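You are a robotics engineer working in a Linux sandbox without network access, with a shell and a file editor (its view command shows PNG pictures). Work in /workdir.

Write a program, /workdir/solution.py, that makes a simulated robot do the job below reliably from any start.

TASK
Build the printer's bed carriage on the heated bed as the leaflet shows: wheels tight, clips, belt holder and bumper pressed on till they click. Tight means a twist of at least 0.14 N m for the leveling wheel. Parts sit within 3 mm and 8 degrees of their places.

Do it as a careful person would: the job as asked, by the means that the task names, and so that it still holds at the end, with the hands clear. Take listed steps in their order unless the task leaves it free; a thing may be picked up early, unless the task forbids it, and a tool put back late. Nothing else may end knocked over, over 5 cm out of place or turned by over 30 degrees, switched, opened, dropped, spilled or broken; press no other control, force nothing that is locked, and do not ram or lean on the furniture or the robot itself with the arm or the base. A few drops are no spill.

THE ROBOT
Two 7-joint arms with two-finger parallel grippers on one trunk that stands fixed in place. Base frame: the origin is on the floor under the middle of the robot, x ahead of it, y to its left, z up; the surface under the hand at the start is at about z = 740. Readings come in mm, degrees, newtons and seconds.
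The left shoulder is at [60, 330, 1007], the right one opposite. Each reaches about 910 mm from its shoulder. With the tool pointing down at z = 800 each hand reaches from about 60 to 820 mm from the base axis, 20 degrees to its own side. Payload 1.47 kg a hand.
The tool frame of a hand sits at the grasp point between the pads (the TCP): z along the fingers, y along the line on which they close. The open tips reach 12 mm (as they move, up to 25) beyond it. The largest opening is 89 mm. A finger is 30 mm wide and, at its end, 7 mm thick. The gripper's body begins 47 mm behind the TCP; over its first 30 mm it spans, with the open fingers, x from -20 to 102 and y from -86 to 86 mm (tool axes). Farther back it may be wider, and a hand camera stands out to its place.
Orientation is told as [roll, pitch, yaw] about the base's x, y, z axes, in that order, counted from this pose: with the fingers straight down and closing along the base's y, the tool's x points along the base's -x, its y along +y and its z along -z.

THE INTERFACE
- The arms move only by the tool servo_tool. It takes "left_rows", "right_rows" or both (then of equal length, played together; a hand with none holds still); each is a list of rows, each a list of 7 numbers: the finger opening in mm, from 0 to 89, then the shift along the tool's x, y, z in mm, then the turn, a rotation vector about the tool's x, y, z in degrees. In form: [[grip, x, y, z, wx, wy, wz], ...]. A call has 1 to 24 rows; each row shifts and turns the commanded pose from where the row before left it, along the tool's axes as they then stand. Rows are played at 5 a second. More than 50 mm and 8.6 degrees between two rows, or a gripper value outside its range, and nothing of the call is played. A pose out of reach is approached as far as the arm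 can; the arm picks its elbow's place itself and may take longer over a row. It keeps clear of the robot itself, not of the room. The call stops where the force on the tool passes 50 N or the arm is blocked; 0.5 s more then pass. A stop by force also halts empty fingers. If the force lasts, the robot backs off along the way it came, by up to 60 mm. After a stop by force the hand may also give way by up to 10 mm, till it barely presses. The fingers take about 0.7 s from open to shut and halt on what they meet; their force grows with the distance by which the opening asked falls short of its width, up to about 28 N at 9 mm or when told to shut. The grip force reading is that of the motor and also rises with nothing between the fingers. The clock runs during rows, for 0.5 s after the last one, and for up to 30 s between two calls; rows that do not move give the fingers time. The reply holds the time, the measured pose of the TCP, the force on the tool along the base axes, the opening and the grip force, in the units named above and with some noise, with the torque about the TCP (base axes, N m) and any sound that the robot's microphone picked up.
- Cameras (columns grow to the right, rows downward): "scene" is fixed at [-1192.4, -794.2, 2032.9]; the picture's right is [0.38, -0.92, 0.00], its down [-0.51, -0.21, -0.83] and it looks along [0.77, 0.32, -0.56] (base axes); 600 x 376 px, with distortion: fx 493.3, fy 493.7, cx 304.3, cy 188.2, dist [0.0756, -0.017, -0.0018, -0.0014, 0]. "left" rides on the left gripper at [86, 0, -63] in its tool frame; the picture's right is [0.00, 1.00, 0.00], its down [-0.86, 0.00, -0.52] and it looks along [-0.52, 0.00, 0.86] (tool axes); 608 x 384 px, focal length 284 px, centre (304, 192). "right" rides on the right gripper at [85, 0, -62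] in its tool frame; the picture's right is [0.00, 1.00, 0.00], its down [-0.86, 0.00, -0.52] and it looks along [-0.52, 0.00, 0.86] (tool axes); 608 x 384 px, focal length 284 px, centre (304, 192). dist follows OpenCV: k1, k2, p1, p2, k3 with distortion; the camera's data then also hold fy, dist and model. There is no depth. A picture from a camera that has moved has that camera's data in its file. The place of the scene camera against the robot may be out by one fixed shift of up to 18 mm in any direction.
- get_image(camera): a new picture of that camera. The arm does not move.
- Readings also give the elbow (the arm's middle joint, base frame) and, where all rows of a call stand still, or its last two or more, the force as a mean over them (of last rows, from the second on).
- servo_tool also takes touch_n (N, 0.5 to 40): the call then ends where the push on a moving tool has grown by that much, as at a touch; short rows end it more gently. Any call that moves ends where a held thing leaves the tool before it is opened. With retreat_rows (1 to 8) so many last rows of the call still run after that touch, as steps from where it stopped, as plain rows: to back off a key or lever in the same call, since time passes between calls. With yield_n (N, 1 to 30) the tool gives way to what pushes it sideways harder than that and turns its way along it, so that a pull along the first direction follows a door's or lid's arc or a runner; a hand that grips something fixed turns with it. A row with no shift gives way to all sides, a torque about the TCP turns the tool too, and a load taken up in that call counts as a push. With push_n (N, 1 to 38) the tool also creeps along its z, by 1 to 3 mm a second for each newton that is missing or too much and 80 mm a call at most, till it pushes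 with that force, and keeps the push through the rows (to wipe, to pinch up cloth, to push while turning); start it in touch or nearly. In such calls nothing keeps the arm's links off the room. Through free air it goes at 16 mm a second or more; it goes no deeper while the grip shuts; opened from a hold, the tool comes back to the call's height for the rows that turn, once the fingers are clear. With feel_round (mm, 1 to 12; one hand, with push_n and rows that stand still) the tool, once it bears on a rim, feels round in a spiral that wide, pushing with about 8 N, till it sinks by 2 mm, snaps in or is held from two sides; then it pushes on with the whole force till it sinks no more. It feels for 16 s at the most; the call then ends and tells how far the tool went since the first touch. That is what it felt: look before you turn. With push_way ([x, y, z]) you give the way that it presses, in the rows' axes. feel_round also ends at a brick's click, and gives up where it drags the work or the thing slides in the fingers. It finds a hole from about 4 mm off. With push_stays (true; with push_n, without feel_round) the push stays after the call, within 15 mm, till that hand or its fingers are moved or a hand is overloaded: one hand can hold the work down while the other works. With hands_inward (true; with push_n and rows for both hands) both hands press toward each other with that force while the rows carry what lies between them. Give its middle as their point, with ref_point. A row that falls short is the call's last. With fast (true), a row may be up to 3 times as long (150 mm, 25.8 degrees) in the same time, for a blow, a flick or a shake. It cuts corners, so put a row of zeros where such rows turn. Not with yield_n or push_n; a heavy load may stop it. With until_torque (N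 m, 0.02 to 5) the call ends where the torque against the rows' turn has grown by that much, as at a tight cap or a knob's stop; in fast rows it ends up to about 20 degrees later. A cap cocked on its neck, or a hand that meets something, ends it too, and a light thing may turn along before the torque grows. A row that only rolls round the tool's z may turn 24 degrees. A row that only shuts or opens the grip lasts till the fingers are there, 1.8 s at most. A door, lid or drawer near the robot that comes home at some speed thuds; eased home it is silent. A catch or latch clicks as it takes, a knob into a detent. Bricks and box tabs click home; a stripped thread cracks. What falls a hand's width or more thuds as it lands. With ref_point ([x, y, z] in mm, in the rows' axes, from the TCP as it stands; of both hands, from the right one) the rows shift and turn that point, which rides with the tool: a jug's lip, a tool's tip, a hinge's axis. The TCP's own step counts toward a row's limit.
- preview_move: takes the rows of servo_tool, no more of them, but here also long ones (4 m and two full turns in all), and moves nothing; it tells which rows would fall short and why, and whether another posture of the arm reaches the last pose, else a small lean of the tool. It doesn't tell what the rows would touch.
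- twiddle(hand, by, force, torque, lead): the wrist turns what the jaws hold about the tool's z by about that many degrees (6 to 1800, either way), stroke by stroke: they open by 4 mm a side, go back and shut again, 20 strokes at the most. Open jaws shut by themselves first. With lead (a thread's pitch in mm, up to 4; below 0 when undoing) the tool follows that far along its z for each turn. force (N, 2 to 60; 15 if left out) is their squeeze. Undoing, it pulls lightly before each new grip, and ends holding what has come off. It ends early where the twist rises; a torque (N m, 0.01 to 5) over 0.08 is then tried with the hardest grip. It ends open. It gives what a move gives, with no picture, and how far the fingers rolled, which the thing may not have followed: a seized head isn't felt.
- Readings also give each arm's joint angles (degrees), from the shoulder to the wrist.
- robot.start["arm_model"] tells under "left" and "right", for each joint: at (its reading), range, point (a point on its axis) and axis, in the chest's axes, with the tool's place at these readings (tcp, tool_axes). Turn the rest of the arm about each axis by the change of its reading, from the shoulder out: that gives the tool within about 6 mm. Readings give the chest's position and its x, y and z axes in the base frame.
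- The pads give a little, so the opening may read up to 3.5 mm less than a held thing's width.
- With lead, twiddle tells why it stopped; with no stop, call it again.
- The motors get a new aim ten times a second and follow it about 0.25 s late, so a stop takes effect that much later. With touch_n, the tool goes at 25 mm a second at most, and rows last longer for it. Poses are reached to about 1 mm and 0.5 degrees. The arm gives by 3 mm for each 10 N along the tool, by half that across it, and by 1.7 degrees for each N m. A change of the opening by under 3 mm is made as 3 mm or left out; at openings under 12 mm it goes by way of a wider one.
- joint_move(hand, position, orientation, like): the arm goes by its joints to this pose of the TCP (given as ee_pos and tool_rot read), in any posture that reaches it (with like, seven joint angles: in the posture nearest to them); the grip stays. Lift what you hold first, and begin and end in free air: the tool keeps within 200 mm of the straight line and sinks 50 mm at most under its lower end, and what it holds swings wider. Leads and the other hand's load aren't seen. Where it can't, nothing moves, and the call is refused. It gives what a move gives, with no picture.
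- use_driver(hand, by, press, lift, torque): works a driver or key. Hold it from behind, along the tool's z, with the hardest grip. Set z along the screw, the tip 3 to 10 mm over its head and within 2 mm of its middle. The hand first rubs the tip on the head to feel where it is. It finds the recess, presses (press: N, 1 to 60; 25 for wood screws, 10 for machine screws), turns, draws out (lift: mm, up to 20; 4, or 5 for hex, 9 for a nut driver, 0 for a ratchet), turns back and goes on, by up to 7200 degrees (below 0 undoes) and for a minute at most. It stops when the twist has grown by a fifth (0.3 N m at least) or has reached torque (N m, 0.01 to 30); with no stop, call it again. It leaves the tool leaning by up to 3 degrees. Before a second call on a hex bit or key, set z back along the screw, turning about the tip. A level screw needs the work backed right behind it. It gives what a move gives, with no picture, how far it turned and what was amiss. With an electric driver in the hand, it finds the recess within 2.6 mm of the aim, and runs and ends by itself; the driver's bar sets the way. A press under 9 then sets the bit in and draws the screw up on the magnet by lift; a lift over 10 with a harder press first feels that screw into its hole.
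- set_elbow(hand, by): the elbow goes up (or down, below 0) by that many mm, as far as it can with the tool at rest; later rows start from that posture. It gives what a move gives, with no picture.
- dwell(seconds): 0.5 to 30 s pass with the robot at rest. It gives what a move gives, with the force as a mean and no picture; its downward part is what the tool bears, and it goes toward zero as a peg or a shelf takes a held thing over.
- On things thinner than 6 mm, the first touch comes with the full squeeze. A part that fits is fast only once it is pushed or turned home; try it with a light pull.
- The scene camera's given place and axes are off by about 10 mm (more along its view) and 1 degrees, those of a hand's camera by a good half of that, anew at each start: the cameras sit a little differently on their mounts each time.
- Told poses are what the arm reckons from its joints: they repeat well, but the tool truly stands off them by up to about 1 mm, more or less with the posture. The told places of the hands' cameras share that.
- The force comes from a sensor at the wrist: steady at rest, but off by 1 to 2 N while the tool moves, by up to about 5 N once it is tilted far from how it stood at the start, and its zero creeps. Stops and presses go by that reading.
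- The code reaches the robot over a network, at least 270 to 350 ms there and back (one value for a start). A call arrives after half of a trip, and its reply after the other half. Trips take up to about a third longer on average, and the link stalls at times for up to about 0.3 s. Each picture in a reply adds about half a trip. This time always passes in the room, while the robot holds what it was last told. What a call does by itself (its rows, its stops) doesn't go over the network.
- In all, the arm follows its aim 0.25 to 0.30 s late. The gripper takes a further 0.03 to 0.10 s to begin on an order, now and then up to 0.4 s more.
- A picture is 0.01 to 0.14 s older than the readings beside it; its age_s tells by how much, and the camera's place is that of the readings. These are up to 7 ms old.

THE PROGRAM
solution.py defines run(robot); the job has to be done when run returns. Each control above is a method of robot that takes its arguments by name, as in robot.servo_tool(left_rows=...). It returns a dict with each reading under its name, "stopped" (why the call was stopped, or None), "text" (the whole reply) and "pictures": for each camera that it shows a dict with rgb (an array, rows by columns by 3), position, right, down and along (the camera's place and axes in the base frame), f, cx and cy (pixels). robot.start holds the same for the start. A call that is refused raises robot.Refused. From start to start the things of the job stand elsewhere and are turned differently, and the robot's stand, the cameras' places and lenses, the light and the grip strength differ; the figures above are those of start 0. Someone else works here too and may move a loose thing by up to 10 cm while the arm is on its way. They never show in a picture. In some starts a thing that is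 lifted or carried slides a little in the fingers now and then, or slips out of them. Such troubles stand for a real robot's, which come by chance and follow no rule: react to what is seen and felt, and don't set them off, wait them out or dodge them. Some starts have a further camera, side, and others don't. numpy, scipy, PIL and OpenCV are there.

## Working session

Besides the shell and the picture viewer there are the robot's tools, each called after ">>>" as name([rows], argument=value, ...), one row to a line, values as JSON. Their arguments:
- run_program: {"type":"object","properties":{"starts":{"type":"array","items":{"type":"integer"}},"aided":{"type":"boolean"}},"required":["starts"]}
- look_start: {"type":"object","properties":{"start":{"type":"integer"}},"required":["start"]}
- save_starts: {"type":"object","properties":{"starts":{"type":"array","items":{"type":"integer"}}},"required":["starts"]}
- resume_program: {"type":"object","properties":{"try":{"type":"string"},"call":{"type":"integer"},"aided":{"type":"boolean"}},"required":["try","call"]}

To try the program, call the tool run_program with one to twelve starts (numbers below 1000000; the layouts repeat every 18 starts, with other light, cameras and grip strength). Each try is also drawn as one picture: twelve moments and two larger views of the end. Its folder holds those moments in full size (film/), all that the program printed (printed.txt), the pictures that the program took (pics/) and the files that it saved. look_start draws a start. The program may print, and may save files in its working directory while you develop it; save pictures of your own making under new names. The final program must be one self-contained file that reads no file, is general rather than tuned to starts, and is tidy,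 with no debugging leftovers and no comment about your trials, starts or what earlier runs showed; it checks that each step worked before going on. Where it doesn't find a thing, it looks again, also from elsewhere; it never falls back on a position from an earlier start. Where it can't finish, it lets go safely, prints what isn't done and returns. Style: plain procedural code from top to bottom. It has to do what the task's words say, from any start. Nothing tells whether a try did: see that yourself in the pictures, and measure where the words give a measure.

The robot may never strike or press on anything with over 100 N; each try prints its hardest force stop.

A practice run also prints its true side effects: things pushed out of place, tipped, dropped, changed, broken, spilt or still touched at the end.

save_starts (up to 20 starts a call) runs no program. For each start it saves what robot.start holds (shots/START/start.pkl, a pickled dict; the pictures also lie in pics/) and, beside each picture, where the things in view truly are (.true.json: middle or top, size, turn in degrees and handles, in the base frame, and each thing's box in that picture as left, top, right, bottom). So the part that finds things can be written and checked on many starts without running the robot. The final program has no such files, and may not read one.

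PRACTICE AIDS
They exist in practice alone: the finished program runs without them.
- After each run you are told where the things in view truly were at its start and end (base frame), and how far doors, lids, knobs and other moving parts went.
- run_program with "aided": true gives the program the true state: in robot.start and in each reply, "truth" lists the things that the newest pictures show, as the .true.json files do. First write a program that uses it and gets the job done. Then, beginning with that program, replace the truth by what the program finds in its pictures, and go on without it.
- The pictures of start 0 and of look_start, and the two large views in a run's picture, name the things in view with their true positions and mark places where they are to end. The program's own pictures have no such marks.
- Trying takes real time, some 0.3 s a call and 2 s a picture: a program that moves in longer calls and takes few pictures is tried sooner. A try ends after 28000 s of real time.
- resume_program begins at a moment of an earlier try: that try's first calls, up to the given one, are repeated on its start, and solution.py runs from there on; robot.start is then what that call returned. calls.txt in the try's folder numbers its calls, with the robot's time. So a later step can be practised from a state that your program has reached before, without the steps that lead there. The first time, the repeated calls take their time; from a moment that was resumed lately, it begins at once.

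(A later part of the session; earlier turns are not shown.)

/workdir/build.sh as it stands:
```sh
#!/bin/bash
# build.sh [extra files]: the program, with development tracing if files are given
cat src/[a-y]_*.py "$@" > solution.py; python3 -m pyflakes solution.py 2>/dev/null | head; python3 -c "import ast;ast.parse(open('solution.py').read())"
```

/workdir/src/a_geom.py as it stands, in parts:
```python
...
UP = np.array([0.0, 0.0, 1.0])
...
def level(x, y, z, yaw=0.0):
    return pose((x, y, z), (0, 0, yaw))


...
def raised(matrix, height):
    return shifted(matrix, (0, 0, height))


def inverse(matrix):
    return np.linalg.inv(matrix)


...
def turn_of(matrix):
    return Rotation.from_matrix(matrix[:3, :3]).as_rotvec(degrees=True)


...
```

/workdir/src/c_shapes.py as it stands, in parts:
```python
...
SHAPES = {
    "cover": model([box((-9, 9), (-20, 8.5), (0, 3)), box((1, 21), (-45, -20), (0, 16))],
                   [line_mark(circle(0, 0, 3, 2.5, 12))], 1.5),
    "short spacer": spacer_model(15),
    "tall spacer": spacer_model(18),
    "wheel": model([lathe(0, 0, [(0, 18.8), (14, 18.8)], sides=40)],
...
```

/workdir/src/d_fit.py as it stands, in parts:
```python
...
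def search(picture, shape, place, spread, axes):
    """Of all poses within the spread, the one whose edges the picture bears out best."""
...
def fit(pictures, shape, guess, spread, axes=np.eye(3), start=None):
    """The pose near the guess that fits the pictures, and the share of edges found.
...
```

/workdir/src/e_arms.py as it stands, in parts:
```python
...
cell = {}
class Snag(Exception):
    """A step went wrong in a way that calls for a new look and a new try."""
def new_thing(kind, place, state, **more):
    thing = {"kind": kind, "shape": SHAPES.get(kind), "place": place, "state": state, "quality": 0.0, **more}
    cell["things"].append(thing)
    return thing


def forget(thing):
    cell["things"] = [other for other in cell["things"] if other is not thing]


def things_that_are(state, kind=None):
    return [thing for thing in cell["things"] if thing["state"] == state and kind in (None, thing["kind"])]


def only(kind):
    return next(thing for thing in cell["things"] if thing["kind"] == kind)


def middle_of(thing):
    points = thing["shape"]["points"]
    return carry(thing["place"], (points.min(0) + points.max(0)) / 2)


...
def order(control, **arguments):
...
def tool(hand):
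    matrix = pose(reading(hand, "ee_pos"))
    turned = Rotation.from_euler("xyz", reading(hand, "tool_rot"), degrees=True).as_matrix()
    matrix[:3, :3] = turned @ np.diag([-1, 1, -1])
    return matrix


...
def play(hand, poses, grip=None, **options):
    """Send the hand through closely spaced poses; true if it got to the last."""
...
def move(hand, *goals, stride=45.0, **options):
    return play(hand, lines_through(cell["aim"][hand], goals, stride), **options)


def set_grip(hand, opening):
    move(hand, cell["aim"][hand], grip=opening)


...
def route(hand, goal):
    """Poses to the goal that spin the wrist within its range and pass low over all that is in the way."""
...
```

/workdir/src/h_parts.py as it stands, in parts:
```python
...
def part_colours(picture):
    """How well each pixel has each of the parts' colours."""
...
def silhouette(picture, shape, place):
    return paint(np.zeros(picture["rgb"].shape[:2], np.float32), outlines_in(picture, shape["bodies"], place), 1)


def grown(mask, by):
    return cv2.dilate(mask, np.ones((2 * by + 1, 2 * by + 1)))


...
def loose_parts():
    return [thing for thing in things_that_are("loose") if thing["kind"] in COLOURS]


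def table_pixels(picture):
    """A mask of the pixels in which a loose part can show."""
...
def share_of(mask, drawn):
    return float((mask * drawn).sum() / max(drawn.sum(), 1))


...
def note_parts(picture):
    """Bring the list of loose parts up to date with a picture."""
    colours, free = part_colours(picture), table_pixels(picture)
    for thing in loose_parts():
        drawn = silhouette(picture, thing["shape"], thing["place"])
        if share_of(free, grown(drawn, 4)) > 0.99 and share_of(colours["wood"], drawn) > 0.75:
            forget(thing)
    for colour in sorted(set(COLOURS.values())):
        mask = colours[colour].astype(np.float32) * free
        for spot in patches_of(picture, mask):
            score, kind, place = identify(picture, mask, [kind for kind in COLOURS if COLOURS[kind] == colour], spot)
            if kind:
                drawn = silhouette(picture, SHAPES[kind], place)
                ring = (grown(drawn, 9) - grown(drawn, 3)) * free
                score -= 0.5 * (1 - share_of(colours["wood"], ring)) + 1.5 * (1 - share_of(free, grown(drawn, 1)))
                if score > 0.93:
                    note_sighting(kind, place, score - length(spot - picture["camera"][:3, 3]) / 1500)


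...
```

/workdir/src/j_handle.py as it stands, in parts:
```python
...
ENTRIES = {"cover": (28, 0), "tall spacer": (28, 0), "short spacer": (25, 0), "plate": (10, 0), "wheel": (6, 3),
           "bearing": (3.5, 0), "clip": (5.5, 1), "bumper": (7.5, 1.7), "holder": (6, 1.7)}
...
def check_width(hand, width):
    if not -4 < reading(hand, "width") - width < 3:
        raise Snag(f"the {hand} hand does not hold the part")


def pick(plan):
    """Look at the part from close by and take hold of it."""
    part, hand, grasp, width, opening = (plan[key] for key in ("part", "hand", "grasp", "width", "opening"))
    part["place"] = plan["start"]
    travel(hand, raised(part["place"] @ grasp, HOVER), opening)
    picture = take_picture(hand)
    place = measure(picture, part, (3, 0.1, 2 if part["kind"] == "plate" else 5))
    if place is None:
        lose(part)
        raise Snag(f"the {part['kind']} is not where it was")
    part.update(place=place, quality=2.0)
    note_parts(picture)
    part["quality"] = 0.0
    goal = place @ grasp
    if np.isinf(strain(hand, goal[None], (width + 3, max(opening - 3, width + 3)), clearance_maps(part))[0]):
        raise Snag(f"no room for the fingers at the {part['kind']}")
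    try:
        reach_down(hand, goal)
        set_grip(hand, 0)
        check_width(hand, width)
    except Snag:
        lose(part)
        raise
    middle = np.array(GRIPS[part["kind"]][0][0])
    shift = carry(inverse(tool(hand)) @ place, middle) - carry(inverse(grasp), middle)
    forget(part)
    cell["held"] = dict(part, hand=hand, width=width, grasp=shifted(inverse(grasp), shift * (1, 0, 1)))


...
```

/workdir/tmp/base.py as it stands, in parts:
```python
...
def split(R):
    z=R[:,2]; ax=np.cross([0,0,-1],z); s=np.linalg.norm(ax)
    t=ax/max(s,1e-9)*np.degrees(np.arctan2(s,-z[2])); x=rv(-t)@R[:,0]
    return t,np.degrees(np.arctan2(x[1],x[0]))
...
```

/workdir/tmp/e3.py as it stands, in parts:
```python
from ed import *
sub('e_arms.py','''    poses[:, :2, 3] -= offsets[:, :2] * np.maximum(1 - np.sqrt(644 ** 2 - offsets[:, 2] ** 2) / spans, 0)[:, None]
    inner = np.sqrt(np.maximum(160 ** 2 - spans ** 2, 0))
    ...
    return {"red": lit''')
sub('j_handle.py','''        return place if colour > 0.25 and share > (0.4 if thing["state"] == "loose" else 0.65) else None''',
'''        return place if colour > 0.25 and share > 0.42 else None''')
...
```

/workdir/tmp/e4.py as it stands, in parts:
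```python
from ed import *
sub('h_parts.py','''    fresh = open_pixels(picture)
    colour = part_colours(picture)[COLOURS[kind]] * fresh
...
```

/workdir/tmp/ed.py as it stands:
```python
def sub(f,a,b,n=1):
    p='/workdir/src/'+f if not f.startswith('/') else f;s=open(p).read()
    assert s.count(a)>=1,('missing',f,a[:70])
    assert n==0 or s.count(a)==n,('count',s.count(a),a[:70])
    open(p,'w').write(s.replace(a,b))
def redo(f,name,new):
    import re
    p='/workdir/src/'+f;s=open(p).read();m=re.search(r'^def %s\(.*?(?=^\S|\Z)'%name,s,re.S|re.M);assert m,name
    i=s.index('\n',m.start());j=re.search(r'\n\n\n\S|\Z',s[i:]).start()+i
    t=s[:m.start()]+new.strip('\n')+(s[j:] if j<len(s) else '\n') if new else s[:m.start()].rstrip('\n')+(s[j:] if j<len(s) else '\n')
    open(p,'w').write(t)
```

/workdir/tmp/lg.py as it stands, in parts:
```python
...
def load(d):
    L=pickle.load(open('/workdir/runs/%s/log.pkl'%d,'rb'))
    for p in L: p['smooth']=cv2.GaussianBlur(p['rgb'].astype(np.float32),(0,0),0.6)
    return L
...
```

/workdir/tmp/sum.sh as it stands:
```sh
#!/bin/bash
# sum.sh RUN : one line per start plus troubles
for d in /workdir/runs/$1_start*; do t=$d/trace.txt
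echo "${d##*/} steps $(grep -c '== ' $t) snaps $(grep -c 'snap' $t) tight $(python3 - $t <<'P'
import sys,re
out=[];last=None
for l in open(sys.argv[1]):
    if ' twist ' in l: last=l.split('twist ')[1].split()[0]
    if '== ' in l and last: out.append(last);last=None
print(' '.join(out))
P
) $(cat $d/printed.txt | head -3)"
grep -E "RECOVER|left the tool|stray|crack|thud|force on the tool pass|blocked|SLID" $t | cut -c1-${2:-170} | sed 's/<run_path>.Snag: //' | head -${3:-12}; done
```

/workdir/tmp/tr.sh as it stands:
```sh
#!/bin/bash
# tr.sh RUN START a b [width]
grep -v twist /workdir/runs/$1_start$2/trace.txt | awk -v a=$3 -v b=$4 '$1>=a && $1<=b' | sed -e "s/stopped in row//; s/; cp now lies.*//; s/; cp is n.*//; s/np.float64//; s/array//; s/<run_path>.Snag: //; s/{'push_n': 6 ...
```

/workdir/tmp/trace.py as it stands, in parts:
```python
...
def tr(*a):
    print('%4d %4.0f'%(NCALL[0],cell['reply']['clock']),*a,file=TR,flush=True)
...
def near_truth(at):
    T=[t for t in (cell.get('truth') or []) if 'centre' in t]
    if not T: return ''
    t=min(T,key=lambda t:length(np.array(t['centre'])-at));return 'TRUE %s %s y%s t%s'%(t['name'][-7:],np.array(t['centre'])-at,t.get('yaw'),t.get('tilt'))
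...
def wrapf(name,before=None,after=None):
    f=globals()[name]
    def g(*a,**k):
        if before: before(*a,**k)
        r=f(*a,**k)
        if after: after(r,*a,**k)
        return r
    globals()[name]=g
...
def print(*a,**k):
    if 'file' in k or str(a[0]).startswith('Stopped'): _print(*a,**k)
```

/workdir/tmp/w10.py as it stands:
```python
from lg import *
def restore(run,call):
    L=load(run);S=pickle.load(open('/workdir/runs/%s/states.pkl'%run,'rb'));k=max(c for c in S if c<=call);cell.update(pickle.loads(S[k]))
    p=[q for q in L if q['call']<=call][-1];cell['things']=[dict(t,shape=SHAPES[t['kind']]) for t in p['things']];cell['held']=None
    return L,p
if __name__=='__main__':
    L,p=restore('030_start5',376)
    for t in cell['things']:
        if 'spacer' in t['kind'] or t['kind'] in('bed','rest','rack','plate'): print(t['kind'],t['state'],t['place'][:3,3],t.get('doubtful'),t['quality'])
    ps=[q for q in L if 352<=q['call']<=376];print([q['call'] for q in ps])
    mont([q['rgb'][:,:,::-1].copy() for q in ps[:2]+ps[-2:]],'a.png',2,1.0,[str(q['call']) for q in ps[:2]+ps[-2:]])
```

View /workdir/tmp/a.png

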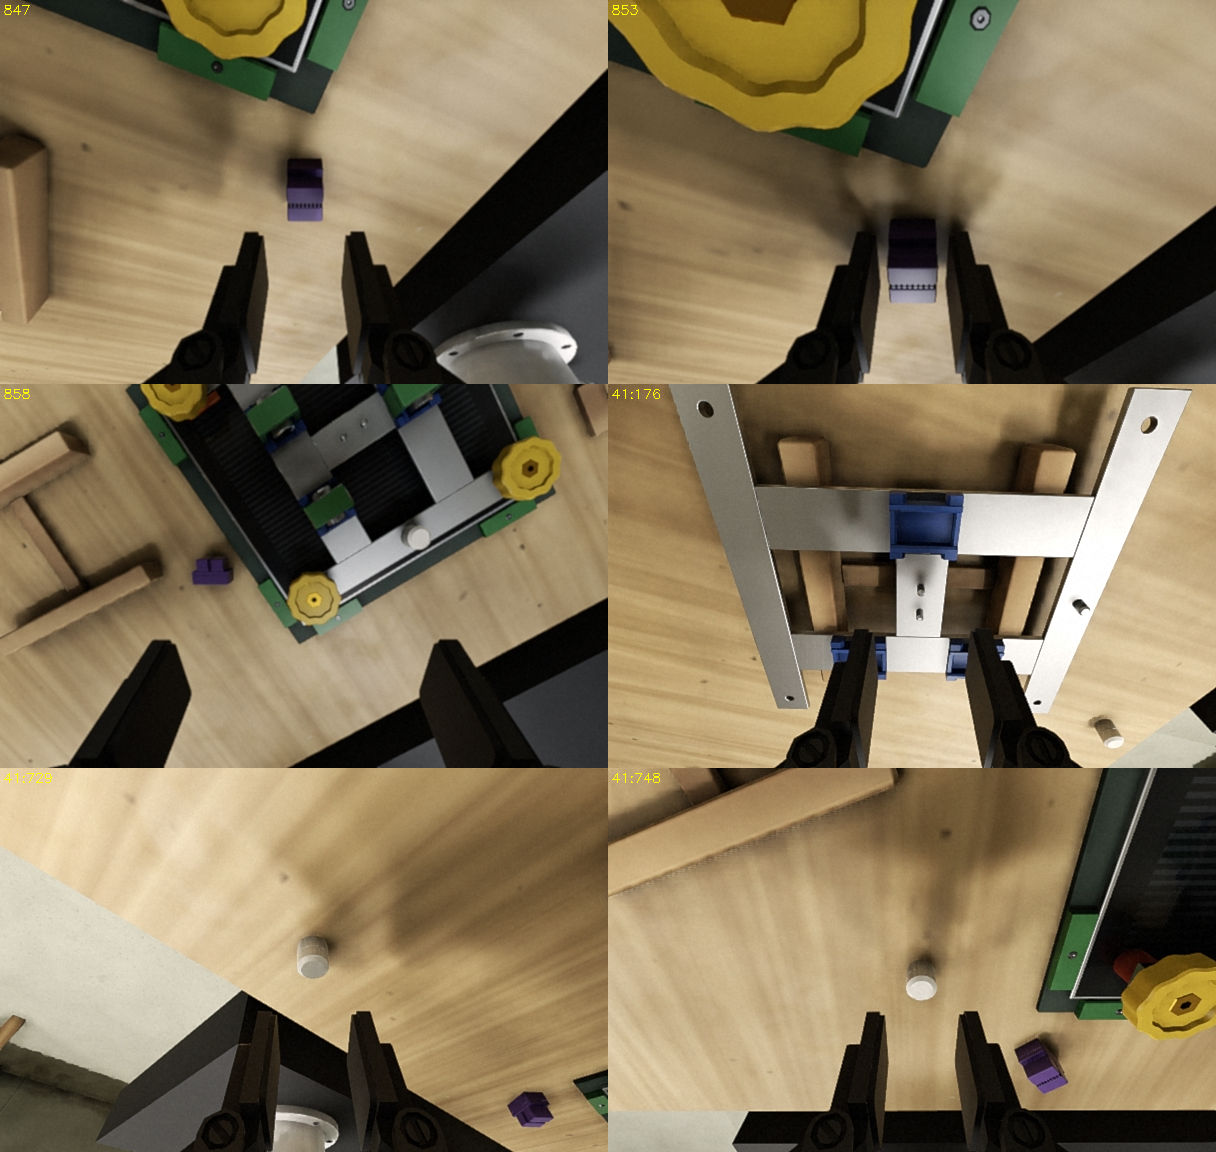

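```bash
cd /workdir && python3 - <<'E'
import sys;sys.path.insert(0,'tmp')
from ed import *
sub('e_arms.py','''    move(hand, cell["aim"][hand], grip=opening)''','''    return move(hand, cell["aim"][hand], grip=opening)''')
sub('j_handle.py','''        set_grip(hand, 0)
        check_width(hand, width)
    except''','''        if not set_grip(hand, 0):
            raise Snag("a finger met something")
        check_width(hand, width)
    except''')
sub('h_parts.py','''        if share_of(free, grown(drawn, 4)) > 0.99 and share_of(colours["wood"], drawn) > 0.75:
            forget(thing)
''','''        if (share_of(free, grown(drawn, 4)) > 0.99 and share_of(colours["wood"], drawn) > 0.75
                and fit([picture], thing["shape"], thing["place"], (1, 1, 0.1, 0, 0, 1))[1] < 0.6):
            forget(thing)
''')
E
cd tmp; cat > w16.py <<'E'
from w10 import *
import glob
for run in ['031_start%d'%s for s in (41,40,42,43,51)]:
    L=load(run);S=pickle.load(open('/workdir/runs/%s/states.pkl'%run,'rb'));cell.update(pickle.loads(S[min(S)]))
    for p in L:
        if p['call']<min(S) or p['held']: continue
        cell['things']=[dict(t,shape=SHAPES[t['kind']]) for t in p['things']]
        col,free=part_colours(p),None
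        for t in loose_parts():
            d=silhouette(p,t['shape'],t['place'])
            if d.sum()>20 and share_of(col['wood'],d)>0.75:
                free=table_pixels(p) if free is None else free
                if share_of(free,grown(d,4))>0.99: print(run,p['call'],t['kind'],'%.2f'%fit([p],t['shape'],t['place'],(1,1,.1,0,0,1))[1])
E
python3 w16.py
cat > drop.py <<'E'


# ---- development: let parts fall over the bed
RNG=np.random.default_rng();DONE=set();_seat=seat
def tighten(w): pass
def seat(base,offset):
    H=cell['held'];h=H['hand'];k=H['kind'];key=(k,tuple(np.round(offset[:2,3])))
    if key not in DONE and RNG.random()<{'cover':.2,'wheel':.25,'tall spacer':.2,'clip':.4,'bearing':.5,'plate':1}.get(k,.8):
        DONE.add(key);goal=raised(base['place']@offset@inverse(H['grasp']),ENTRIES[k][0]+12)
        P=route(h,goal);ok=[i for i,p in enumerate(P) if i>2 and (k=='plate' or np.abs(p[:2,3]-only('bed')['place'][:2,3]).max()<135)]
        i=RNG.choice(ok);j=max(0,i-8)
        if j: play(h,P[:j])
        Q=P[j:i+2];st=[inverse(a)@b for a,b in zip([cell['aim'][h],*Q],Q)]
        rows=[[float(v) for v in (0 if n+j<i-1 else H['width']+15,*s[:3,3],*turn_of(s))] for n,s in enumerate(st)]
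        order('servo_tool',**{h+'_rows':rows});cell['aim'][h]=tool(h);tr('DROP',k,tool(h)[:3,3]-only('bed')['place'][:3,3]);set_grip(h,0)
        raise Snag('dropped')
    DONE.add(key)
    return _seat(base,offset)
_install=install
def install(k,b,o):
    cell['looks']=0
    try: _install(k,b,o)
    except Snag as e:
        tr('GAVE UP',e)
        if k in('cover','plate') or 'spacer' in k: raise
        for t in things_that_are('loose',k):
            if t.get('doubtful'): forget(t)
        new_thing(k,level(1200,800,740),'gone')
_look=look_for
def look_for(k,s):
    cell['looks']+=1
    if cell['looks']>3: cell['lost']=[];raise Snag('still not seen')
    _look(k,s)
E
cat >> trace.py <<'E'
wrapf('search_plate',after=lambda r,s:tr('plate at',[(t['place'][:3,3],t['place'][2,:3]*57,near_truth(middle_of(t))) for t in things_that_are('loose','plate')]))
E
cd ..; ./build.sh tmp/drop.py tmp/trace.py
```

```text
031_start41 176 bumper 0.99
031_start40 101 tall spacer 0.03
031_start42 58 cover 0.07
031_start43 86 bumper 0.95
031_start43 137 tall spacer 0.06
031_start43 247 wheel 0.43
031_start51 78 cover 0.04
```

```bash
cd /workdir && sed -i 's/(1, 1, 0.1, 0, 0, 1))\[1\] < 0.6)/(1, 1, 0.1, 0, 0, 1))[1] < 0.35)/' src/h_parts.py && ./build.sh tmp/drop.py tmp/trace.py
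```

```text
(no output)
```

>>> run_program(starts=[1,6,10,11,12,13], aided=true)

```text
start 1: the program ran to its end; ended at 4899 s after 2249 calls; force stops 0; side effects: yb bearing1 on the floor; picture: runs/032_start1/film.png
truly, at the start (base frame, mm): terminal cover middle [344.0, -149.0, 748.0], turned -96.0 degrees; short spacer middle [485.0, -263.0, 747.0], turned -151.0 degrees; tall spacer middle [673.0, -203.0, 749.0], turned -178.0 degrees; tall spacer middle [467.0, -302.0, 749.0], turned -14.0 degrees; tall spacer middle [540.0, -277.0, 749.0], turned -144.0 degrees; carriage plate middle [567.0, 226.0, 770.0], turned -92.0 degrees; linear bearing middle [357.0, -329.0, 747.0], turned 46.0 degrees; linear bearing middle [713.0, -360.0, 747.0], turned -109.0 degrees; linear bearing middle [554.0, -328.0, 747.0], turned -23.0 degrees; leveling wheel middle [577.0, -560.0, 747.0], turned -148.0 degrees; leveling wheel middle [437.0, -442.0, 747.0], turned -40.0 degrees; leveling wheel middle [598.0, -454.0, 747.0], turned 27.0 degrees; leveling wheel middle [327.0, -459.0, 747.0], turned 11.0 degrees; bearing clip middle [331.0, -212.0, 748.0], turned -75.0 degrees; bearing clip middle [602.0, -240.0, 748.0], turned -150.0 degrees; bearing clip middle [338.0, -281.0, 748.0], turned -151.0 degrees
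truly, at the end (base frame, mm): terminal cover middle [583.0, 17.0, 757.0], turned -90.0 degrees; tall spacer middle [407.0, -136.0, 758.0], turned -113.0 degrees; carriage plate middle [492.0, -50.0, 773.0], turned -90.0 degrees; linear bearing middle [525.0, -8.0, 780.0], turned -90.0 degrees; leveling wheel middle [407.0, 35.0, 781.0], turned 27.0 degrees; leveling wheel middle [577.0, 35.0, 781.0], turned 11.0 degrees; leveling wheel middle [577.0, -135.0, 781.0], turned 58.0 degrees; leveling wheel middle [407.0, -135.0, 781.0], turned 42.0 degrees; bearing clip middle [347.0, -230.0, 748.0], turned -2.0 degrees; bearing clip middle [492.0, -92.0, 782.0], turned 90.0 degrees; bearing clip middle [496.0, -147.0, 757.0], turned -81.0 degrees; belt holder middle [462.0, 28.0, 759.0], turned 53.0 degrees; end bumper middle [407.0, -50.0, 780.0], turned 20.0 degrees; bearing rack middle [412.0, -300.0, 744.0], turned -90.0 degrees

start 6: the program ran to its end; ended at 3932 s after 1841 calls; force stops 0; side effects: none; picture: runs/032_start6/film.png
truly, at the start (base frame, mm): terminal cover middle [375.0, 216.0, 748.0], turned 99.0 degrees; short spacer middle [548.0, -274.0, 747.0], turned -148.0 degrees; tall spacer middle [622.0, -93.0, 749.0], turned 177.0 degrees; tall spacer middle [477.0, -229.0, 749.0], turned 55.0 degrees; tall spacer middle [397.0, -5.0, 749.0], turned -115.0 degrees; carriage plate middle [604.0, 437.0, 770.0], turned -68.0 degrees; linear bearing middle [393.0, -143.0, 747.0], turned -94.0 degrees; linear bearing middle [447.0, -273.0, 747.0], turned 103.0 degrees; linear bearing middle [658.0, -154.0, 747.0], turned 104.0 degrees; leveling wheel middle [363.0, 57.0, 747.0], turned 86.0 degrees; leveling wheel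 middle [625.0, -26.0, 747.0], turned -176.0 degrees; leveling wheel middle [547.0, -83.0, 747.0], turned 120.0 degrees; leveling wheel middle [756.0, -297.0, 747.0], turned -106.0 degrees; bearing clip middle [434.0, -228.0, 748.0], turned -4.0 degrees; bearing clip middle [600.0, -281.0, 748.0], turned -109.0 degrees; bearing clip middle [653.0, -211.0, 748.0], turned -161.0 degrees
truly, at the end (base frame, mm): terminal cover middle [634.0, 217.0, 757.0], turned -90.0 degrees; short spacer middle [628.0, 235.0, 759.0], turned -156.0 degrees; tall spacer middle [628.0, 64.0, 758.0], turned 175.0 degrees; tall spacer middle [458.0, 235.0, 758.0], turned 151.0 degrees; tall spacer middle [457.0, 64.0, 758.0], turned -104.0 degrees; carriage plate middle [542.0, 149.0, 773.0], turned -90.0 degrees; linear bearing middle [508.0, 192.0, 780.0], turned -90.0 degrees; linear bearing middle [542.0, 108.0, 781.0], turned 90.0 degrees; linear bearing middle [575.0, 190.0, 781.0], turned -90.0 degrees; leveling wheel middle [457.0, 64.0, 781.0], turned 93.0 degrees; leveling wheel middle [628.0, 234.0, 781.0], turned -157.0 degrees; leveling wheel middle [627.0, 64.0, 781.0], turned 135.0 degrees; leveling wheel middle [458.0, 234.0, 781.0], turned -46.0 degrees; bearing clip middle [576.0, 191.0, 782.0], turned 90.0 degrees; bearing clip middle [542.0, 107.0, 782.0], turned -90.0 degrees; bearing clip middle [571.0, 157.0, 760.0], turned 76.0 degrees

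start 10: the program ran to its end; ended at 3314 s after 1612 calls; force stops 0; side effects: none; picture: runs/032_start10/film.png
truly, at the start (base frame, mm): terminal cover middle [458.0, 425.0, 748.0], turned -125.0 degrees; short spacer middle [310.0, -32.0, 747.0], turned 176.0 degrees; tall spacer middle [425.0, -427.0, 749.0], turned -100.0 degrees; tall spacer middle [518.0, -390.0, 749.0], turned -111.0 degrees; tall spacer middle [326.0, -219.0, 749.0], turned -178.0 degrees; carriage plate middle [524.0, 183.0, 770.0], turned -95.0 degrees; linear bearing middle [471.0, -308.0, 747.0], turned -12.0 degrees; linear bearing middle [587.0, -340.0, 747.0], turned 151.0 degrees; linear bearing middle [599.0, -227.0, 747.0], turned -98.0 degrees; leveling wheel middle [347.0, -462.0, 747.0], turned 0.0 degrees; leveling wheel middle [516.0, -259.0, 747.0], turned 88.0 degrees; leveling wheel middle [675.0, -483.0, 747.0], turned -12.0 degrees; leveling wheel middle [617.0, -280.0, 747.0], turned 150.0 degrees; bearing clip middle [315.0, -75.0, 748.0], turned -94.0 degrees; bearing clip middle [349.0, -307.0, 748.0], turned -84.0 degrees; bearing clip middle [579.0, -435.0, 748.0], turned 7.0 degrees
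truly, at the end (base frame, mm): terminal cover middle [583.0, 17.0, 757.0], turned -90.0 degrees; short spacer middle [578.0, 35.0, 759.0], turned -83.0 degrees; tall spacer middle [408.0, 34.0, 758.0], turned -41.0 degrees; tall spacer middle [578.0, -136.0, 758.0], turned -47.0 degrees; tall spacer middle [407.0, -135.0, 758.0], turned -178.0 degrees; carriage plate middle [493.0, -51.0, 773.0], turned -90.0 degrees; linear bearing middle [528.0, -8.0, 780.0], turned 90.0 degrees; linear bearing middle [460.0, -8.0, 780.0], turned -90.0 degrees; linear bearing middle [494.0, -92.0, 781.0], turned -90.0 degrees; leveling wheel middle [408.0, 34.0, 781.0], turned 77.0 degrees; leveling wheel middle [578.0, 34.0, 781.0], turned 89.0 degrees; leveling wheel middle [408.0, -136.0, 781.0], turned 77.0 degrees; leveling wheel middle [578.0, -136.0, 781.0], turned -165.0 degrees; bearing clip middle [527.0, -9.0, 782.0], turned 90.0 degrees; bearing clip middle [459.0, -9.0, 782.0], turned 90.0 degrees; bearing clip middle [493.0, -93.0, 782.0], turned 90.0 degrees

start 11: the program ran to its end; ended at 2524 s after 1219 calls; force stops 0; side effects: none; picture: runs/032_start11/film.png
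truly, at the start (base frame, mm): terminal cover middle [414.0, 259.0, 748.0], turned -120.0 degrees; short spacer middle [409.0, -267.0, 747.0], turned 139.0 degrees; tall spacer middle [801.0, -167.0, 749.0], turned -163.0 degrees; tall spacer middle [566.0, -126.0, 749.0], turned -123.0 degrees; tall spacer middle [389.0, -99.0, 749.0], turned 5.0 degrees; carriage plate middle [663.0, 317.0, 770.0], turned -60.0 degrees; linear bearing middle [577.0, -173.0, 747.0], turned 99.0 degrees; linear bearing middle [432.0, -316.0, 747.0], turned 172.0 degrees; linear bearing middle [668.0, -290.0, 747.0], turned 40.0 degrees; leveling wheel middle [430.0, -411.0, 747.0], turned -146.0 degrees; leveling wheel middle [685.0, -173.0, 747.0], turned -70.0 degrees; leveling wheel middle [772.0, -445.0, 747.0], turned 37.0 degrees; leveling wheel middle [699.0, -386.0, 747.0], turned -75.0 degrees; bearing clip middle [415.0, 135.0, 748.0], turned 169.0 degrees; bearing clip middle [447.0, -188.0, 748.0], turned 44.0 degrees; bearing clip middle [606.0, -288.0, 748.0], turned -62.0 degrees
truly, at the end (base frame, mm): terminal cover middle [684.0, 116.0, 757.0], turned -90.0 degrees; carriage plate middle [592.0, 49.0, 773.0], turned -90.0 degrees; leveling wheel middle [507.0, -36.0, 781.0], turned -120.0 degrees; leveling wheel middle [677.0, 134.0, 781.0], turned -55.0 degrees; leveling wheel middle [507.0, 134.0, 781.0], turned 76.0 degrees; leveling wheel middle [677.0, -36.0, 781.0], turned -45.0 degrees; bearing clip middle [626.0, 91.0, 782.0], turned 90.0 degrees; bearing clip middle [592.0, 7.0, 782.0], turned 90.0 degrees; bearing clip middle [558.0, 91.0, 782.0], turned -90.0 degrees; belt holder middle [533.0, 50.0, 758.0], turned -73.0 degrees; end bumper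 middle [507.0, 49.0, 780.0], turned 47.0 degrees

start 12: the program ran to its end; ended at 3914 s after 1836 calls; force stops 0; side effects: none; picture: runs/032_start12/film.png
truly, at the start (base frame, mm): terminal cover middle [322.0, 248.0, 748.0], turned 74.0 degrees; short spacer middle [639.0, -319.0, 747.0], turned -10.0 degrees; tall spacer middle [359.0, -111.0, 749.0], turned -44.0 degrees; tall spacer middle [466.0, -142.0, 749.0], turned 30.0 degrees; tall spacer middle [285.0, -55.0, 749.0], turned -111.0 degrees; carriage plate middle [507.0, 347.0, 770.0], turned -98.0 degrees; linear bearing middle [625.0, -216.0, 747.0], turned 11.0 degrees; linear bearing middle [503.0, -122.0, 747.0], turned -158.0 degrees; linear bearing middle [474.0, -281.0, 747.0], turned 36.0 degrees; leveling wheel middle [696.0, -298.0, 747.0], turned -121.0 degrees; leveling wheel middle [533.0, -417.0, 747.0], turned -82.0 degrees; leveling wheel middle [646.0, -111.0, 747.0], turned 36.0 degrees; leveling wheel middle [553.0, -213.0, 747.0], turned -117.0 degrees; bearing clip middle [300.0, -141.0, 748.0], turned -132.0 degrees; bearing clip middle [454.0, -358.0, 748.0], turned -105.0 degrees; bearing clip middle [612.0, -170.0, 748.0], turned 101.0 degrees
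truly, at the end (base frame, mm): terminal cover middle [583.0, 117.0, 757.0], turned -90.0 degrees; short spacer middle [577.0, 135.0, 759.0], turned -2.0 degrees; tall spacer middle [407.0, -36.0, 758.0], turned -44.0 degrees; tall spacer middle [576.0, -36.0, 758.0], turned 45.0 degrees; carriage plate middle [491.0, 49.0, 773.0], turned -90.0 degrees; linear bearing middle [491.0, 6.0, 780.0], turned -90.0 degrees; linear bearing middle [525.0, 90.0, 780.0], turned 90.0 degrees; linear bearing middle [441.0, 23.0, 757.0], turned 79.0 degrees; leveling wheel middle [577.0, 135.0, 781.0], turned -121.0 degrees; leveling wheel middle [407.0, 135.0, 781.0], turned -7.0 degrees; leveling wheel middle [407.0, -35.0, 781.0], turned 35.0 degrees; leveling wheel middle [577.0, -35.0, 781.0], turned -117.0 degrees; bearing clip middle [457.0, 91.0, 782.0], turned 90.0 degrees; bearing clip middle [525.0, 91.0, 782.0], turned -90.0 degrees; bearing clip middle [491.0, 7.0, 782.0], turned 90.0 degrees; belt holder middle [293.0, -5.0, 754.0], turned -102.0 degrees

start 13: the program ran to its end; ended at 920 s after 382 calls; force stops 0; side effects: none; picture: runs/032_start13/film.png
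truly, at the start (base frame, mm): terminal cover middle [359.0, 342.0, 748.0], turned 89.0 degrees; short spacer middle [456.0, -413.0, 747.0], turned -122.0 degrees; tall spacer middle [545.0, -404.0, 749.0], turned 49.0 degrees; tall spacer middle [362.0, -413.0, 749.0], turned -85.0 degrees; tall spacer middle [758.0, -427.0, 749.0], turned 7.0 degrees; carriage plate middle [526.0, 259.0, 770.0], turned -104.0 degrees; linear bearing middle [314.0, -116.0, 747.0], turned 91.0 degrees; linear bearing middle [294.0, -27.0, 747.0], turned 114.0 degrees; linear bearing middle [596.0, -295.0, 747.0], turned -66.0 degrees; leveling wheel middle [652.0, -44.0, 747.0], turned -114.0 degrees; leveling wheel middle [644.0, -158.0, 747.0], turned 142.0 degrees; leveling wheel middle [479.0, -524.0, 747.0], turned 168.0 degrees; leveling wheel middle [534.0, -271.0, 747.0], turned 63.0 degrees; bearing clip middle [501.0, -209.0, 748.0], turned -148.0 degrees; bearing clip middle [306.0, -213.0, 748.0], turned -115.0 degrees; bearing clip middle [511.0, -357.0, 748.0], turned 122.0 degrees
truly, at the end (base frame, mm): terminal cover middle [453.0, 141.0, 748.0], turned -27.0 degrees; short spacer middle [456.0, -413.0, 747.0], turned -122.0 degrees; tall spacer middle [545.0, -404.0, 749.0], turned 49.0 degrees; tall spacer middle [362.0, -413.0, 749.0], turned -85.0 degrees; tall spacer middle [758.0, -427.0, 749.0], turned 7.0 degrees; carriage plate middle [526.0, 259.0, 770.0], turned -104.0 degrees; linear bearing middle [314.0, -116.0, 747.0], turned 91.0 degrees; linear bearing middle [294.0, -27.0, 747.0], turned 114.0 degrees; linear bearing middle [596.0, -295.0, 747.0], turned -66.0 degrees; leveling wheel middle [652.0, -44.0, 747.0], turned -114.0 degrees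; leveling wheel middle [644.0, -158.0, 747.0], turned 142.0 degrees; leveling wheel middle [479.0, -524.0, 747.0], turned 168.0 degrees; leveling wheel middle [534.0, -271.0, 747.0], turned 63.0 degrees; bearing clip middle [501.0, -209.0, 748.0], turned -148.0 degrees; bearing clip middle [306.0, -213.0, 748.0], turned -115.0 degrees; bearing clip middle [511.0, -357.0, 748.0], turned 122.0 degrees
Stopped: the cover could not be fitted. Not done: cover, tall spacer, tall spacer, tall spacer, short spacer, plate, wheel, wheel, wheel, wheel, bearing, bearing, bearing, clip, clip, clip, bumper, holder.
```

```bash
cd /workdir; cat > tmp/drops.py <<'E'
import sys,re,glob
for d in sorted(glob.glob('/workdir/runs/%s_start*'%sys.argv[1])):
    blocks=re.split(r'\n(?= *\d+ +\d+ == )',open(d+'/trace.txt').read())
    for b in blocks:
        if 'DROP' not in b and 'left the tool' not in b and 'GAVE' not in b: continue
        L=b.split('\n');h=L[0].split();ev=[]
        for l in L:
            m=re.search(r'DROP [a-z ]+\[(.*?)\]',l)
            if m: ev.append('D(%s)'%','.join('%.0f'%float(x) for x in m[1].split()[:2]))
            m=re.search(r'stray [a-z ]+ ([\d.]+) \[(.*?)\] (\d)',l)
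            if m: ev.append('S%s(%s)r%s'%(m[1][1:],','.join('%.0f'%float(x) for x in m[2].split()),m[3]))
            m=re.search(r'RECOVER .*Snag: (.*)',l)
            if m and m[1] not in('dropped','still not seen'): ev.append({'no hand':'NH','no room':'NR','a finge':'FM'}.get(m[1][:7]) or ('NW' if 'not where' in m[1] else 'NS' if 'to be seen' in m[1] else m[1][-18:]))
            if 'left the tool' in l and 'DROP' not in l: ev.append('slip')
            if 'plate at' in l: ev.append('P'+('+' if 'TRUE' in l else '-'))
        print(d[-7:].strip('_'),h[0],' '.join(h[3:5])[:12],'FAIL' if 'GAVE UP' in b else 'ok',' '.join(ev)[:200])
E
python3 tmp/drops.py 032
```

```text
start1 200 short spacer ok D(85,85) S.35(84,84,12)r0
start1 373 plate [0. ok D(34,121) P+
start1 524 wheel [-85. ok D(-72,-117) S.61(-34,-133,-0)r0
start1 711 bearing [-34 FAIL D(-34,41) S.27(-134,-119,-2)r0 NW S.23(-7,38,30)r0 NW S.20(-118,-21,4)r0 NW
start1 1042 clip [34.3 FAIL lip does not go in lip does not go in lip does not go in lip does not go in lip does not go in lip does not go in lip does not go in lip does not go in lip does not go in lip does not go in
start1 1514 clip [ ok D(1,-40)
start1 1596 clip [-34.3 FAIL D(-96,-68) lip does not go in lip does not go in lip does not go in lip does not go in lip does not go in lip does not go in lip does not go in lip does not go in lip does not go in
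start1 2047 holder [0. FAIL D(-13,35) S.69(-30,80,10)r0 NH S.53(-24,90,14)r2  not hold the part S.36(-32,81,10)r0 NH
start10 144 short spacer ok D(85,84) S.64(52,76,8)r0
start10 219 plate [0. ok D(2,20) P+
start10 262 wheel [85. ok D(84,85) S.33(77,72,28)r0 ts the wheel go in
start10 619 bearing [ ok D(17,-70) S.40(39,-104,8)r0 NR
start10 795 bearing [-34 ok D(-31,29) S.37(12,86,8)r0
start10 942 clip [34.3 ok D(28,-58) S.74(16,-128,3)r1
start10 1123 clip [-34.3 ok D(-34,44) S.79(-44,-7,11)r1 NR
start10 1219 bumper [-85. FAIL D(-84,-0) S.20(-6,34,30)r1 NW S.16(-96,62,11)r1 NH S.15(64,33,30)r1 NS
start11 151 short spacer ok D(84,85) S.67(54,38,8)r0
start11 221 plate [0. ok D(12,38) P+
start11 319 wheel [-85. ok D(-86,-83) S.53(-84,-85,35)r0
start11 382 wheel [-85. ok D(-21,-58) S.70(4,-108,7)r0
start11 518 bearing [ ok slip stopped on its way
start11 589 bearing [-34 ok D(12,-60) S.40(26,-102,8)r0
start11 970 holder [0. FAIL D(2,-0) S.62(-58,0,10)r1 NH S.40(-68,-3,9)r1 NH S.36(-57,0,10)r1 NH
start12 141 short spacer ok D(97,15) S.36(100,-35,8)r0
start12 300 plate [0. ok D(0,-0) P+
start12 497 bearing [34. ok D(28,-45)  not hold the part
start12 638 bearing [-34 FAIL D(-33,43) S.22(-122,119,5)r0 NW S.16(30,-46,30)r0 NW S.16(-96,54,30)r0 NH
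start12 990 clip [34.3 ok D(29,-19) S.84(24,-80,12)r1 slip stopped on its way
start12 1323 bumper [-85. ok D(-45,116)
start12 1387 holder [0. FAIL D(2,-0) S.64(-43,10,16)r2 der does not go in der does not go in der does not go in der does not go in der does not go in der does not go in der does not go in der does not go in der does not go in
start13 65 cover [85. FAIL D(86,70) S.34(11,122,5)r0  not hold the part S.16(75,122,10)r0 NW S.12(-80,110,8)r0 FM
start6 54 cover [85. ok D(-110,72) S.77(-135,41,1)r0
start6 156 tall spacer ok D(-82,84) S.05(-84,69,9)r0
start6 267 plate [0. ok D(50,234) P+
start6 492 bearing [ ok D(0,-71)
start6 547 bearing [-34 ok D(-54,-14) S.20(-74,-74,44)r0
start6 707 clip [34.3 ok D(32,23) S.51(27,8,11)r1 NH S.38(32,22,15)r3 NH S.32(24,-6,15)r3 NH
start6 1159 clip [-34.3 FAIL S.49(29,8,12)r2 NH S.36(17,12,35)r3  not hold the part S.33(24,-10,15)r3 NH
start6 1403 bumper [-85. ok D(-86,-1)
start6 1477 holder [0. FAIL D(-99,78) der does not go in der does not go in der does not go in der does not click der does not click der does not click der does not click der does not click der does not click
```

```bash
cd /workdir && python3 - <<'E'
import re,glob,numpy as np
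for f in sorted(glob.glob('runs/0[23][0128]_start*/trace.txt')):
    bed=None;t0=0;k=''
    for l in open(f):
        if ' found ' in l: bed=np.array(re.search(r'\[(.*?)\]',l)[1].split(),float)
        if '== ' in l: k=l.split('== ')[1][:12].strip()
        if 'held w' in l: t0=float(l.split()[1])
        if ' plan ' in l: mode=l.split()[4]
        if 'left the tool' in l and bed is not None and "w 0.0" in l:
            print(f[5:16],k,mode,'%.0fs'%(float(l.split()[1])-t0),(np.array(re.search(r'\[(.*?)\]',l)[1].split(),float)-bed).round())
E
tmp/tr.sh 032 1 1042 1130 160 | head -30;  tmp/tr.sh 032 12 1405 1520 160 | head -36
```

```text
028_start12 clip [  0. - RELAY 14s [ -58. -401.  259.]
028_start2/ wheel [ 85. seat 4s [ 85. -85.  66.]
028_start8/ tall spacer seat 2s [127. -63.  69.]
030_start4/ wheel [85. 8 RELAY 2s [  -8. -263.   60.]
030_start5/ short spacer RELAY 7s [ 103. -184.   30.]
031_start38 bearing [34. seat 3s [   4. -205.   58.]
031_start43 tall spacer RELAY 6s [-186. -130.   35.]
031_start43 bearing [  0 seat 2s [ 223. -317.  105.]
031_start43 holder [0. 0 seat 3s [-72.  86.  87.]
031_start44 clip [-34.3 RELAY 2s [ 143. -262.   90.]
031_start44 clip [-34.3 RELAY 4s [  24. -212.   51.]
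031_start44 clip [-34.3 RELAY 4s [ -52. -112.   88.]
032_start11 bearing [  0 seat 4s [  18. -106.   67.]
032_start12 clip [34.3 4 seat 3s [  81. -140.   76.]
1042 2162 GAVE UP the bearing could not be fitted
1042 2162 == clip [34.3 42. ]
1042 2162 plan right RELAY [ 344.7 -290.6 748. ] [ 510. -245. 740.] lean -35/55 cost 6.5
1044 2172 measure clip (([-0.4, -0.1, -0. ]), (0.0)) TRUE ng clip [-1.2 0. 0.1] y-151.0 t90
1049 2181 held w 29.6
1056 2197 > r [ 486.9 -245.5 766.2] F [ 1.4 -2.8 -1. ] w 29.6 T3 12 touch
1057 2197 kept clip [ 2.1 2. -0.1] yaw -0 tilt 90 1 w 29.6
1060 2202 plan right RELAY [ 608.8 -249.6 748. ] [ 585. -234. 748.] lean 0/0 cost 10.6
1062 2209 measure clip (([-0.3, 0.9, -0. ]), (-0.7)) TRUE ng clip [-1.1 -0.9 0. ] y-150.0 t90
1066 2217 held w 29.6
1071 2230 > r [ 585.1 -245.6 767. ] F [-0.3 -1.4 0. ] w 29.6 T3 12 touch
1072 2230 kept clip [-1. -0.7 0.2] yaw 0 tilt 90 90 w 29.6
1075 2235 plan right RELAY [ 519.7 -245.1 748. ] [ 510. -260. 740.] lean 55/-35 cost 5.9
1077 2244 measure clip (([1.4, 3.6, 0. ]), (2.4)) TRUE ng clip [ 0.9 -4.4 3. ] y90.0 t0
1085 2256 held w 29.6
1091 2270 > r [ 530.5 -260.2 768.9] F [-1. -1. 0.7] w 29.6 T3 12 touch
1092 2270 kept clip [-1.6 -0.1 -0.5] yaw -1 tilt 0 90 w 29.6
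1095 2275 plan right seat [ 510. -260. 740.] [526. -8.5 771. ] lean 0/0 cost 0.7
1099 2283 measure clip (([ 5.2, -0.9, -0. ]), (-0.7)) TRUE ng clip [-4.2 -0.1 -3. ] y90.0 t90
1104 2292 held w 29.6
1107 2297 measure plate (([0.3, 0.7, 0. ]), (-0.2)) TRUE e plate [-0.3 -0.9 0.2] y-90.0 t0
1107 2297 kept clip [-0.3 0.8 0.3] yaw 0 tilt 90 90 w 29.6
1112 2304 > r [527.7 -6.2 819.4] F [-1.1 -1.3 1.1] w 29.6 T4.0 4 touch
1113 2321 > r [529.9 -8.9 819.5] F [ 0.7 -0.2 3.9] w 29.6 FEEL went: [1.8, -2.9, 0.0]
1116 2324 enter False [ 1.3 -1.8 16.7]
1118 2326 measure plate (([ 0.1, 0.6, -0. ]), (-0.2)) TRUE e plate [ 0.6 -0.6 0.2] y-90.0 t0
1118 2326 kept clip [ 0.9 0.4 -0.1] yaw 0 tilt 90 90 w 29.6
1123 2333 > r [528.1 -6.5 819.2] F [-0.7 -1.4 1.4] w 29.6 T4.0 4 touch
1124 2350 > r [528.1 -5.8 819. ] F [-0.8 -1. 4.7] w 29.6 FEEL went: [-0.3, 0.3, 0.0]
1127 2354 enter False [ 0.7 1.4 16.6]
1410 2904 measure holder (([ 0. , -2.4, -0. ]), (0.1)) TRUE spacer [108. -27.6 8. ] y-44.0 t0
1417 2915 held w 17.9
1420 2920 DROP holder [ 2. -0.1 94.7]
1421 2922 RECOVER dropped
1440 2954 stray holder 0.64 [-43.4 10. 15.7] 2 TRUE ng clip [11.1 30.9 17.3] y90.0 t0
1440 2954 plan left RELAY [449.9 69.9 763. ] [300. -5. 740.] lean -20/60 cost 12.7
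1442 2989 measure holder (([-0.2, 1.2, -0. ]), (1.9)) TRUE ng clip [10.9 29.7 17.3] y90.0 t0
1448 2998 held w 17.9
1453 3008 > l [299.6 19.7 774.6] F [ 1.2 -0.5 0.8] w 17.9 T3 4 touch
1457 3013 plan left seat [300. -5. 740.] [493.9 49.3 771.1] lean 0/-0 cost 2.1
1461 3021 measure holder (([-1.8, 2.7, 0. ]), (-4.6)) TRUE spacer [109.8 -32.7 8. ] y-44.0 t0
1465 3029 held w 18.5
1468 3034 measure plate (([-0.2, 0.5, 0.1]), (-0.1)) TRUE e plate [-0.7 -0.8 0.1] y-90.0 t0
1473 3042 > l [494.2 50.3 807. ] F [ 1.1 -0.4 0.8] w 17.9 T4.0 10 touch
1474 3059 > l [488.7 41.5 804.2] F [4.8 3.8 5.5] w 17.9 FEEL went: [-5.6, -8.6, -2.9]
1479 3064 enter False [-8.1 -8.5 4.3]
1481 3066 measure plate (([-1.7, -1.2, 0.1]), (0.1)) TRUE e plate [ 0. -0.6 -0. ] y-90.0 t0
1486 3074 > l [492.7 48.1 807. ] F [ 1.2 -0.6 0.5] w 17.9 T4.0 10 touch
1487 3091 > l [484.8 41.7 804.1] F [ 4. -0.2 5.7] w 17.9 FEEL went: [-8.0, -6.3, -2.6]
1490 3094 enter False [-8.9 -6.7 3.7]
1491 3096 RECOVER the holder does not go in
1496 3108 > l [297.3 -2. 769. ] F [ 0.6 -0.8 0.5] w 17.9 T3 11 touch
1500 3113 plan right seat [298.2 -2.3 740. ] [492. 48.6 771.3] lean 0/0 cost 2.4
1507 3129 measure holder (([-1.5, -5.5, 0. ]), (-0.2)) TRUE spacer [110.3 -28.1 8. ] y-44.0 t0
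1512 3138 held w 17.9
1515 3142 measure plate (([-0.3, -0.7, 0. ]), (0.0)) TRUE e plate [-0.7 0. -0.1] y-90.0 t0
1518 3148 > r [491.9 47.5 806.3] F [-0.4 -1.2 -0.5] w 17.9 T4.0 10 touch
1519 3166 > r [487.3 44.9 805.5] F [2.4 0.1 5.6] w 17.9 FEEL went: [-4.6, -2.7, -1.0]
```

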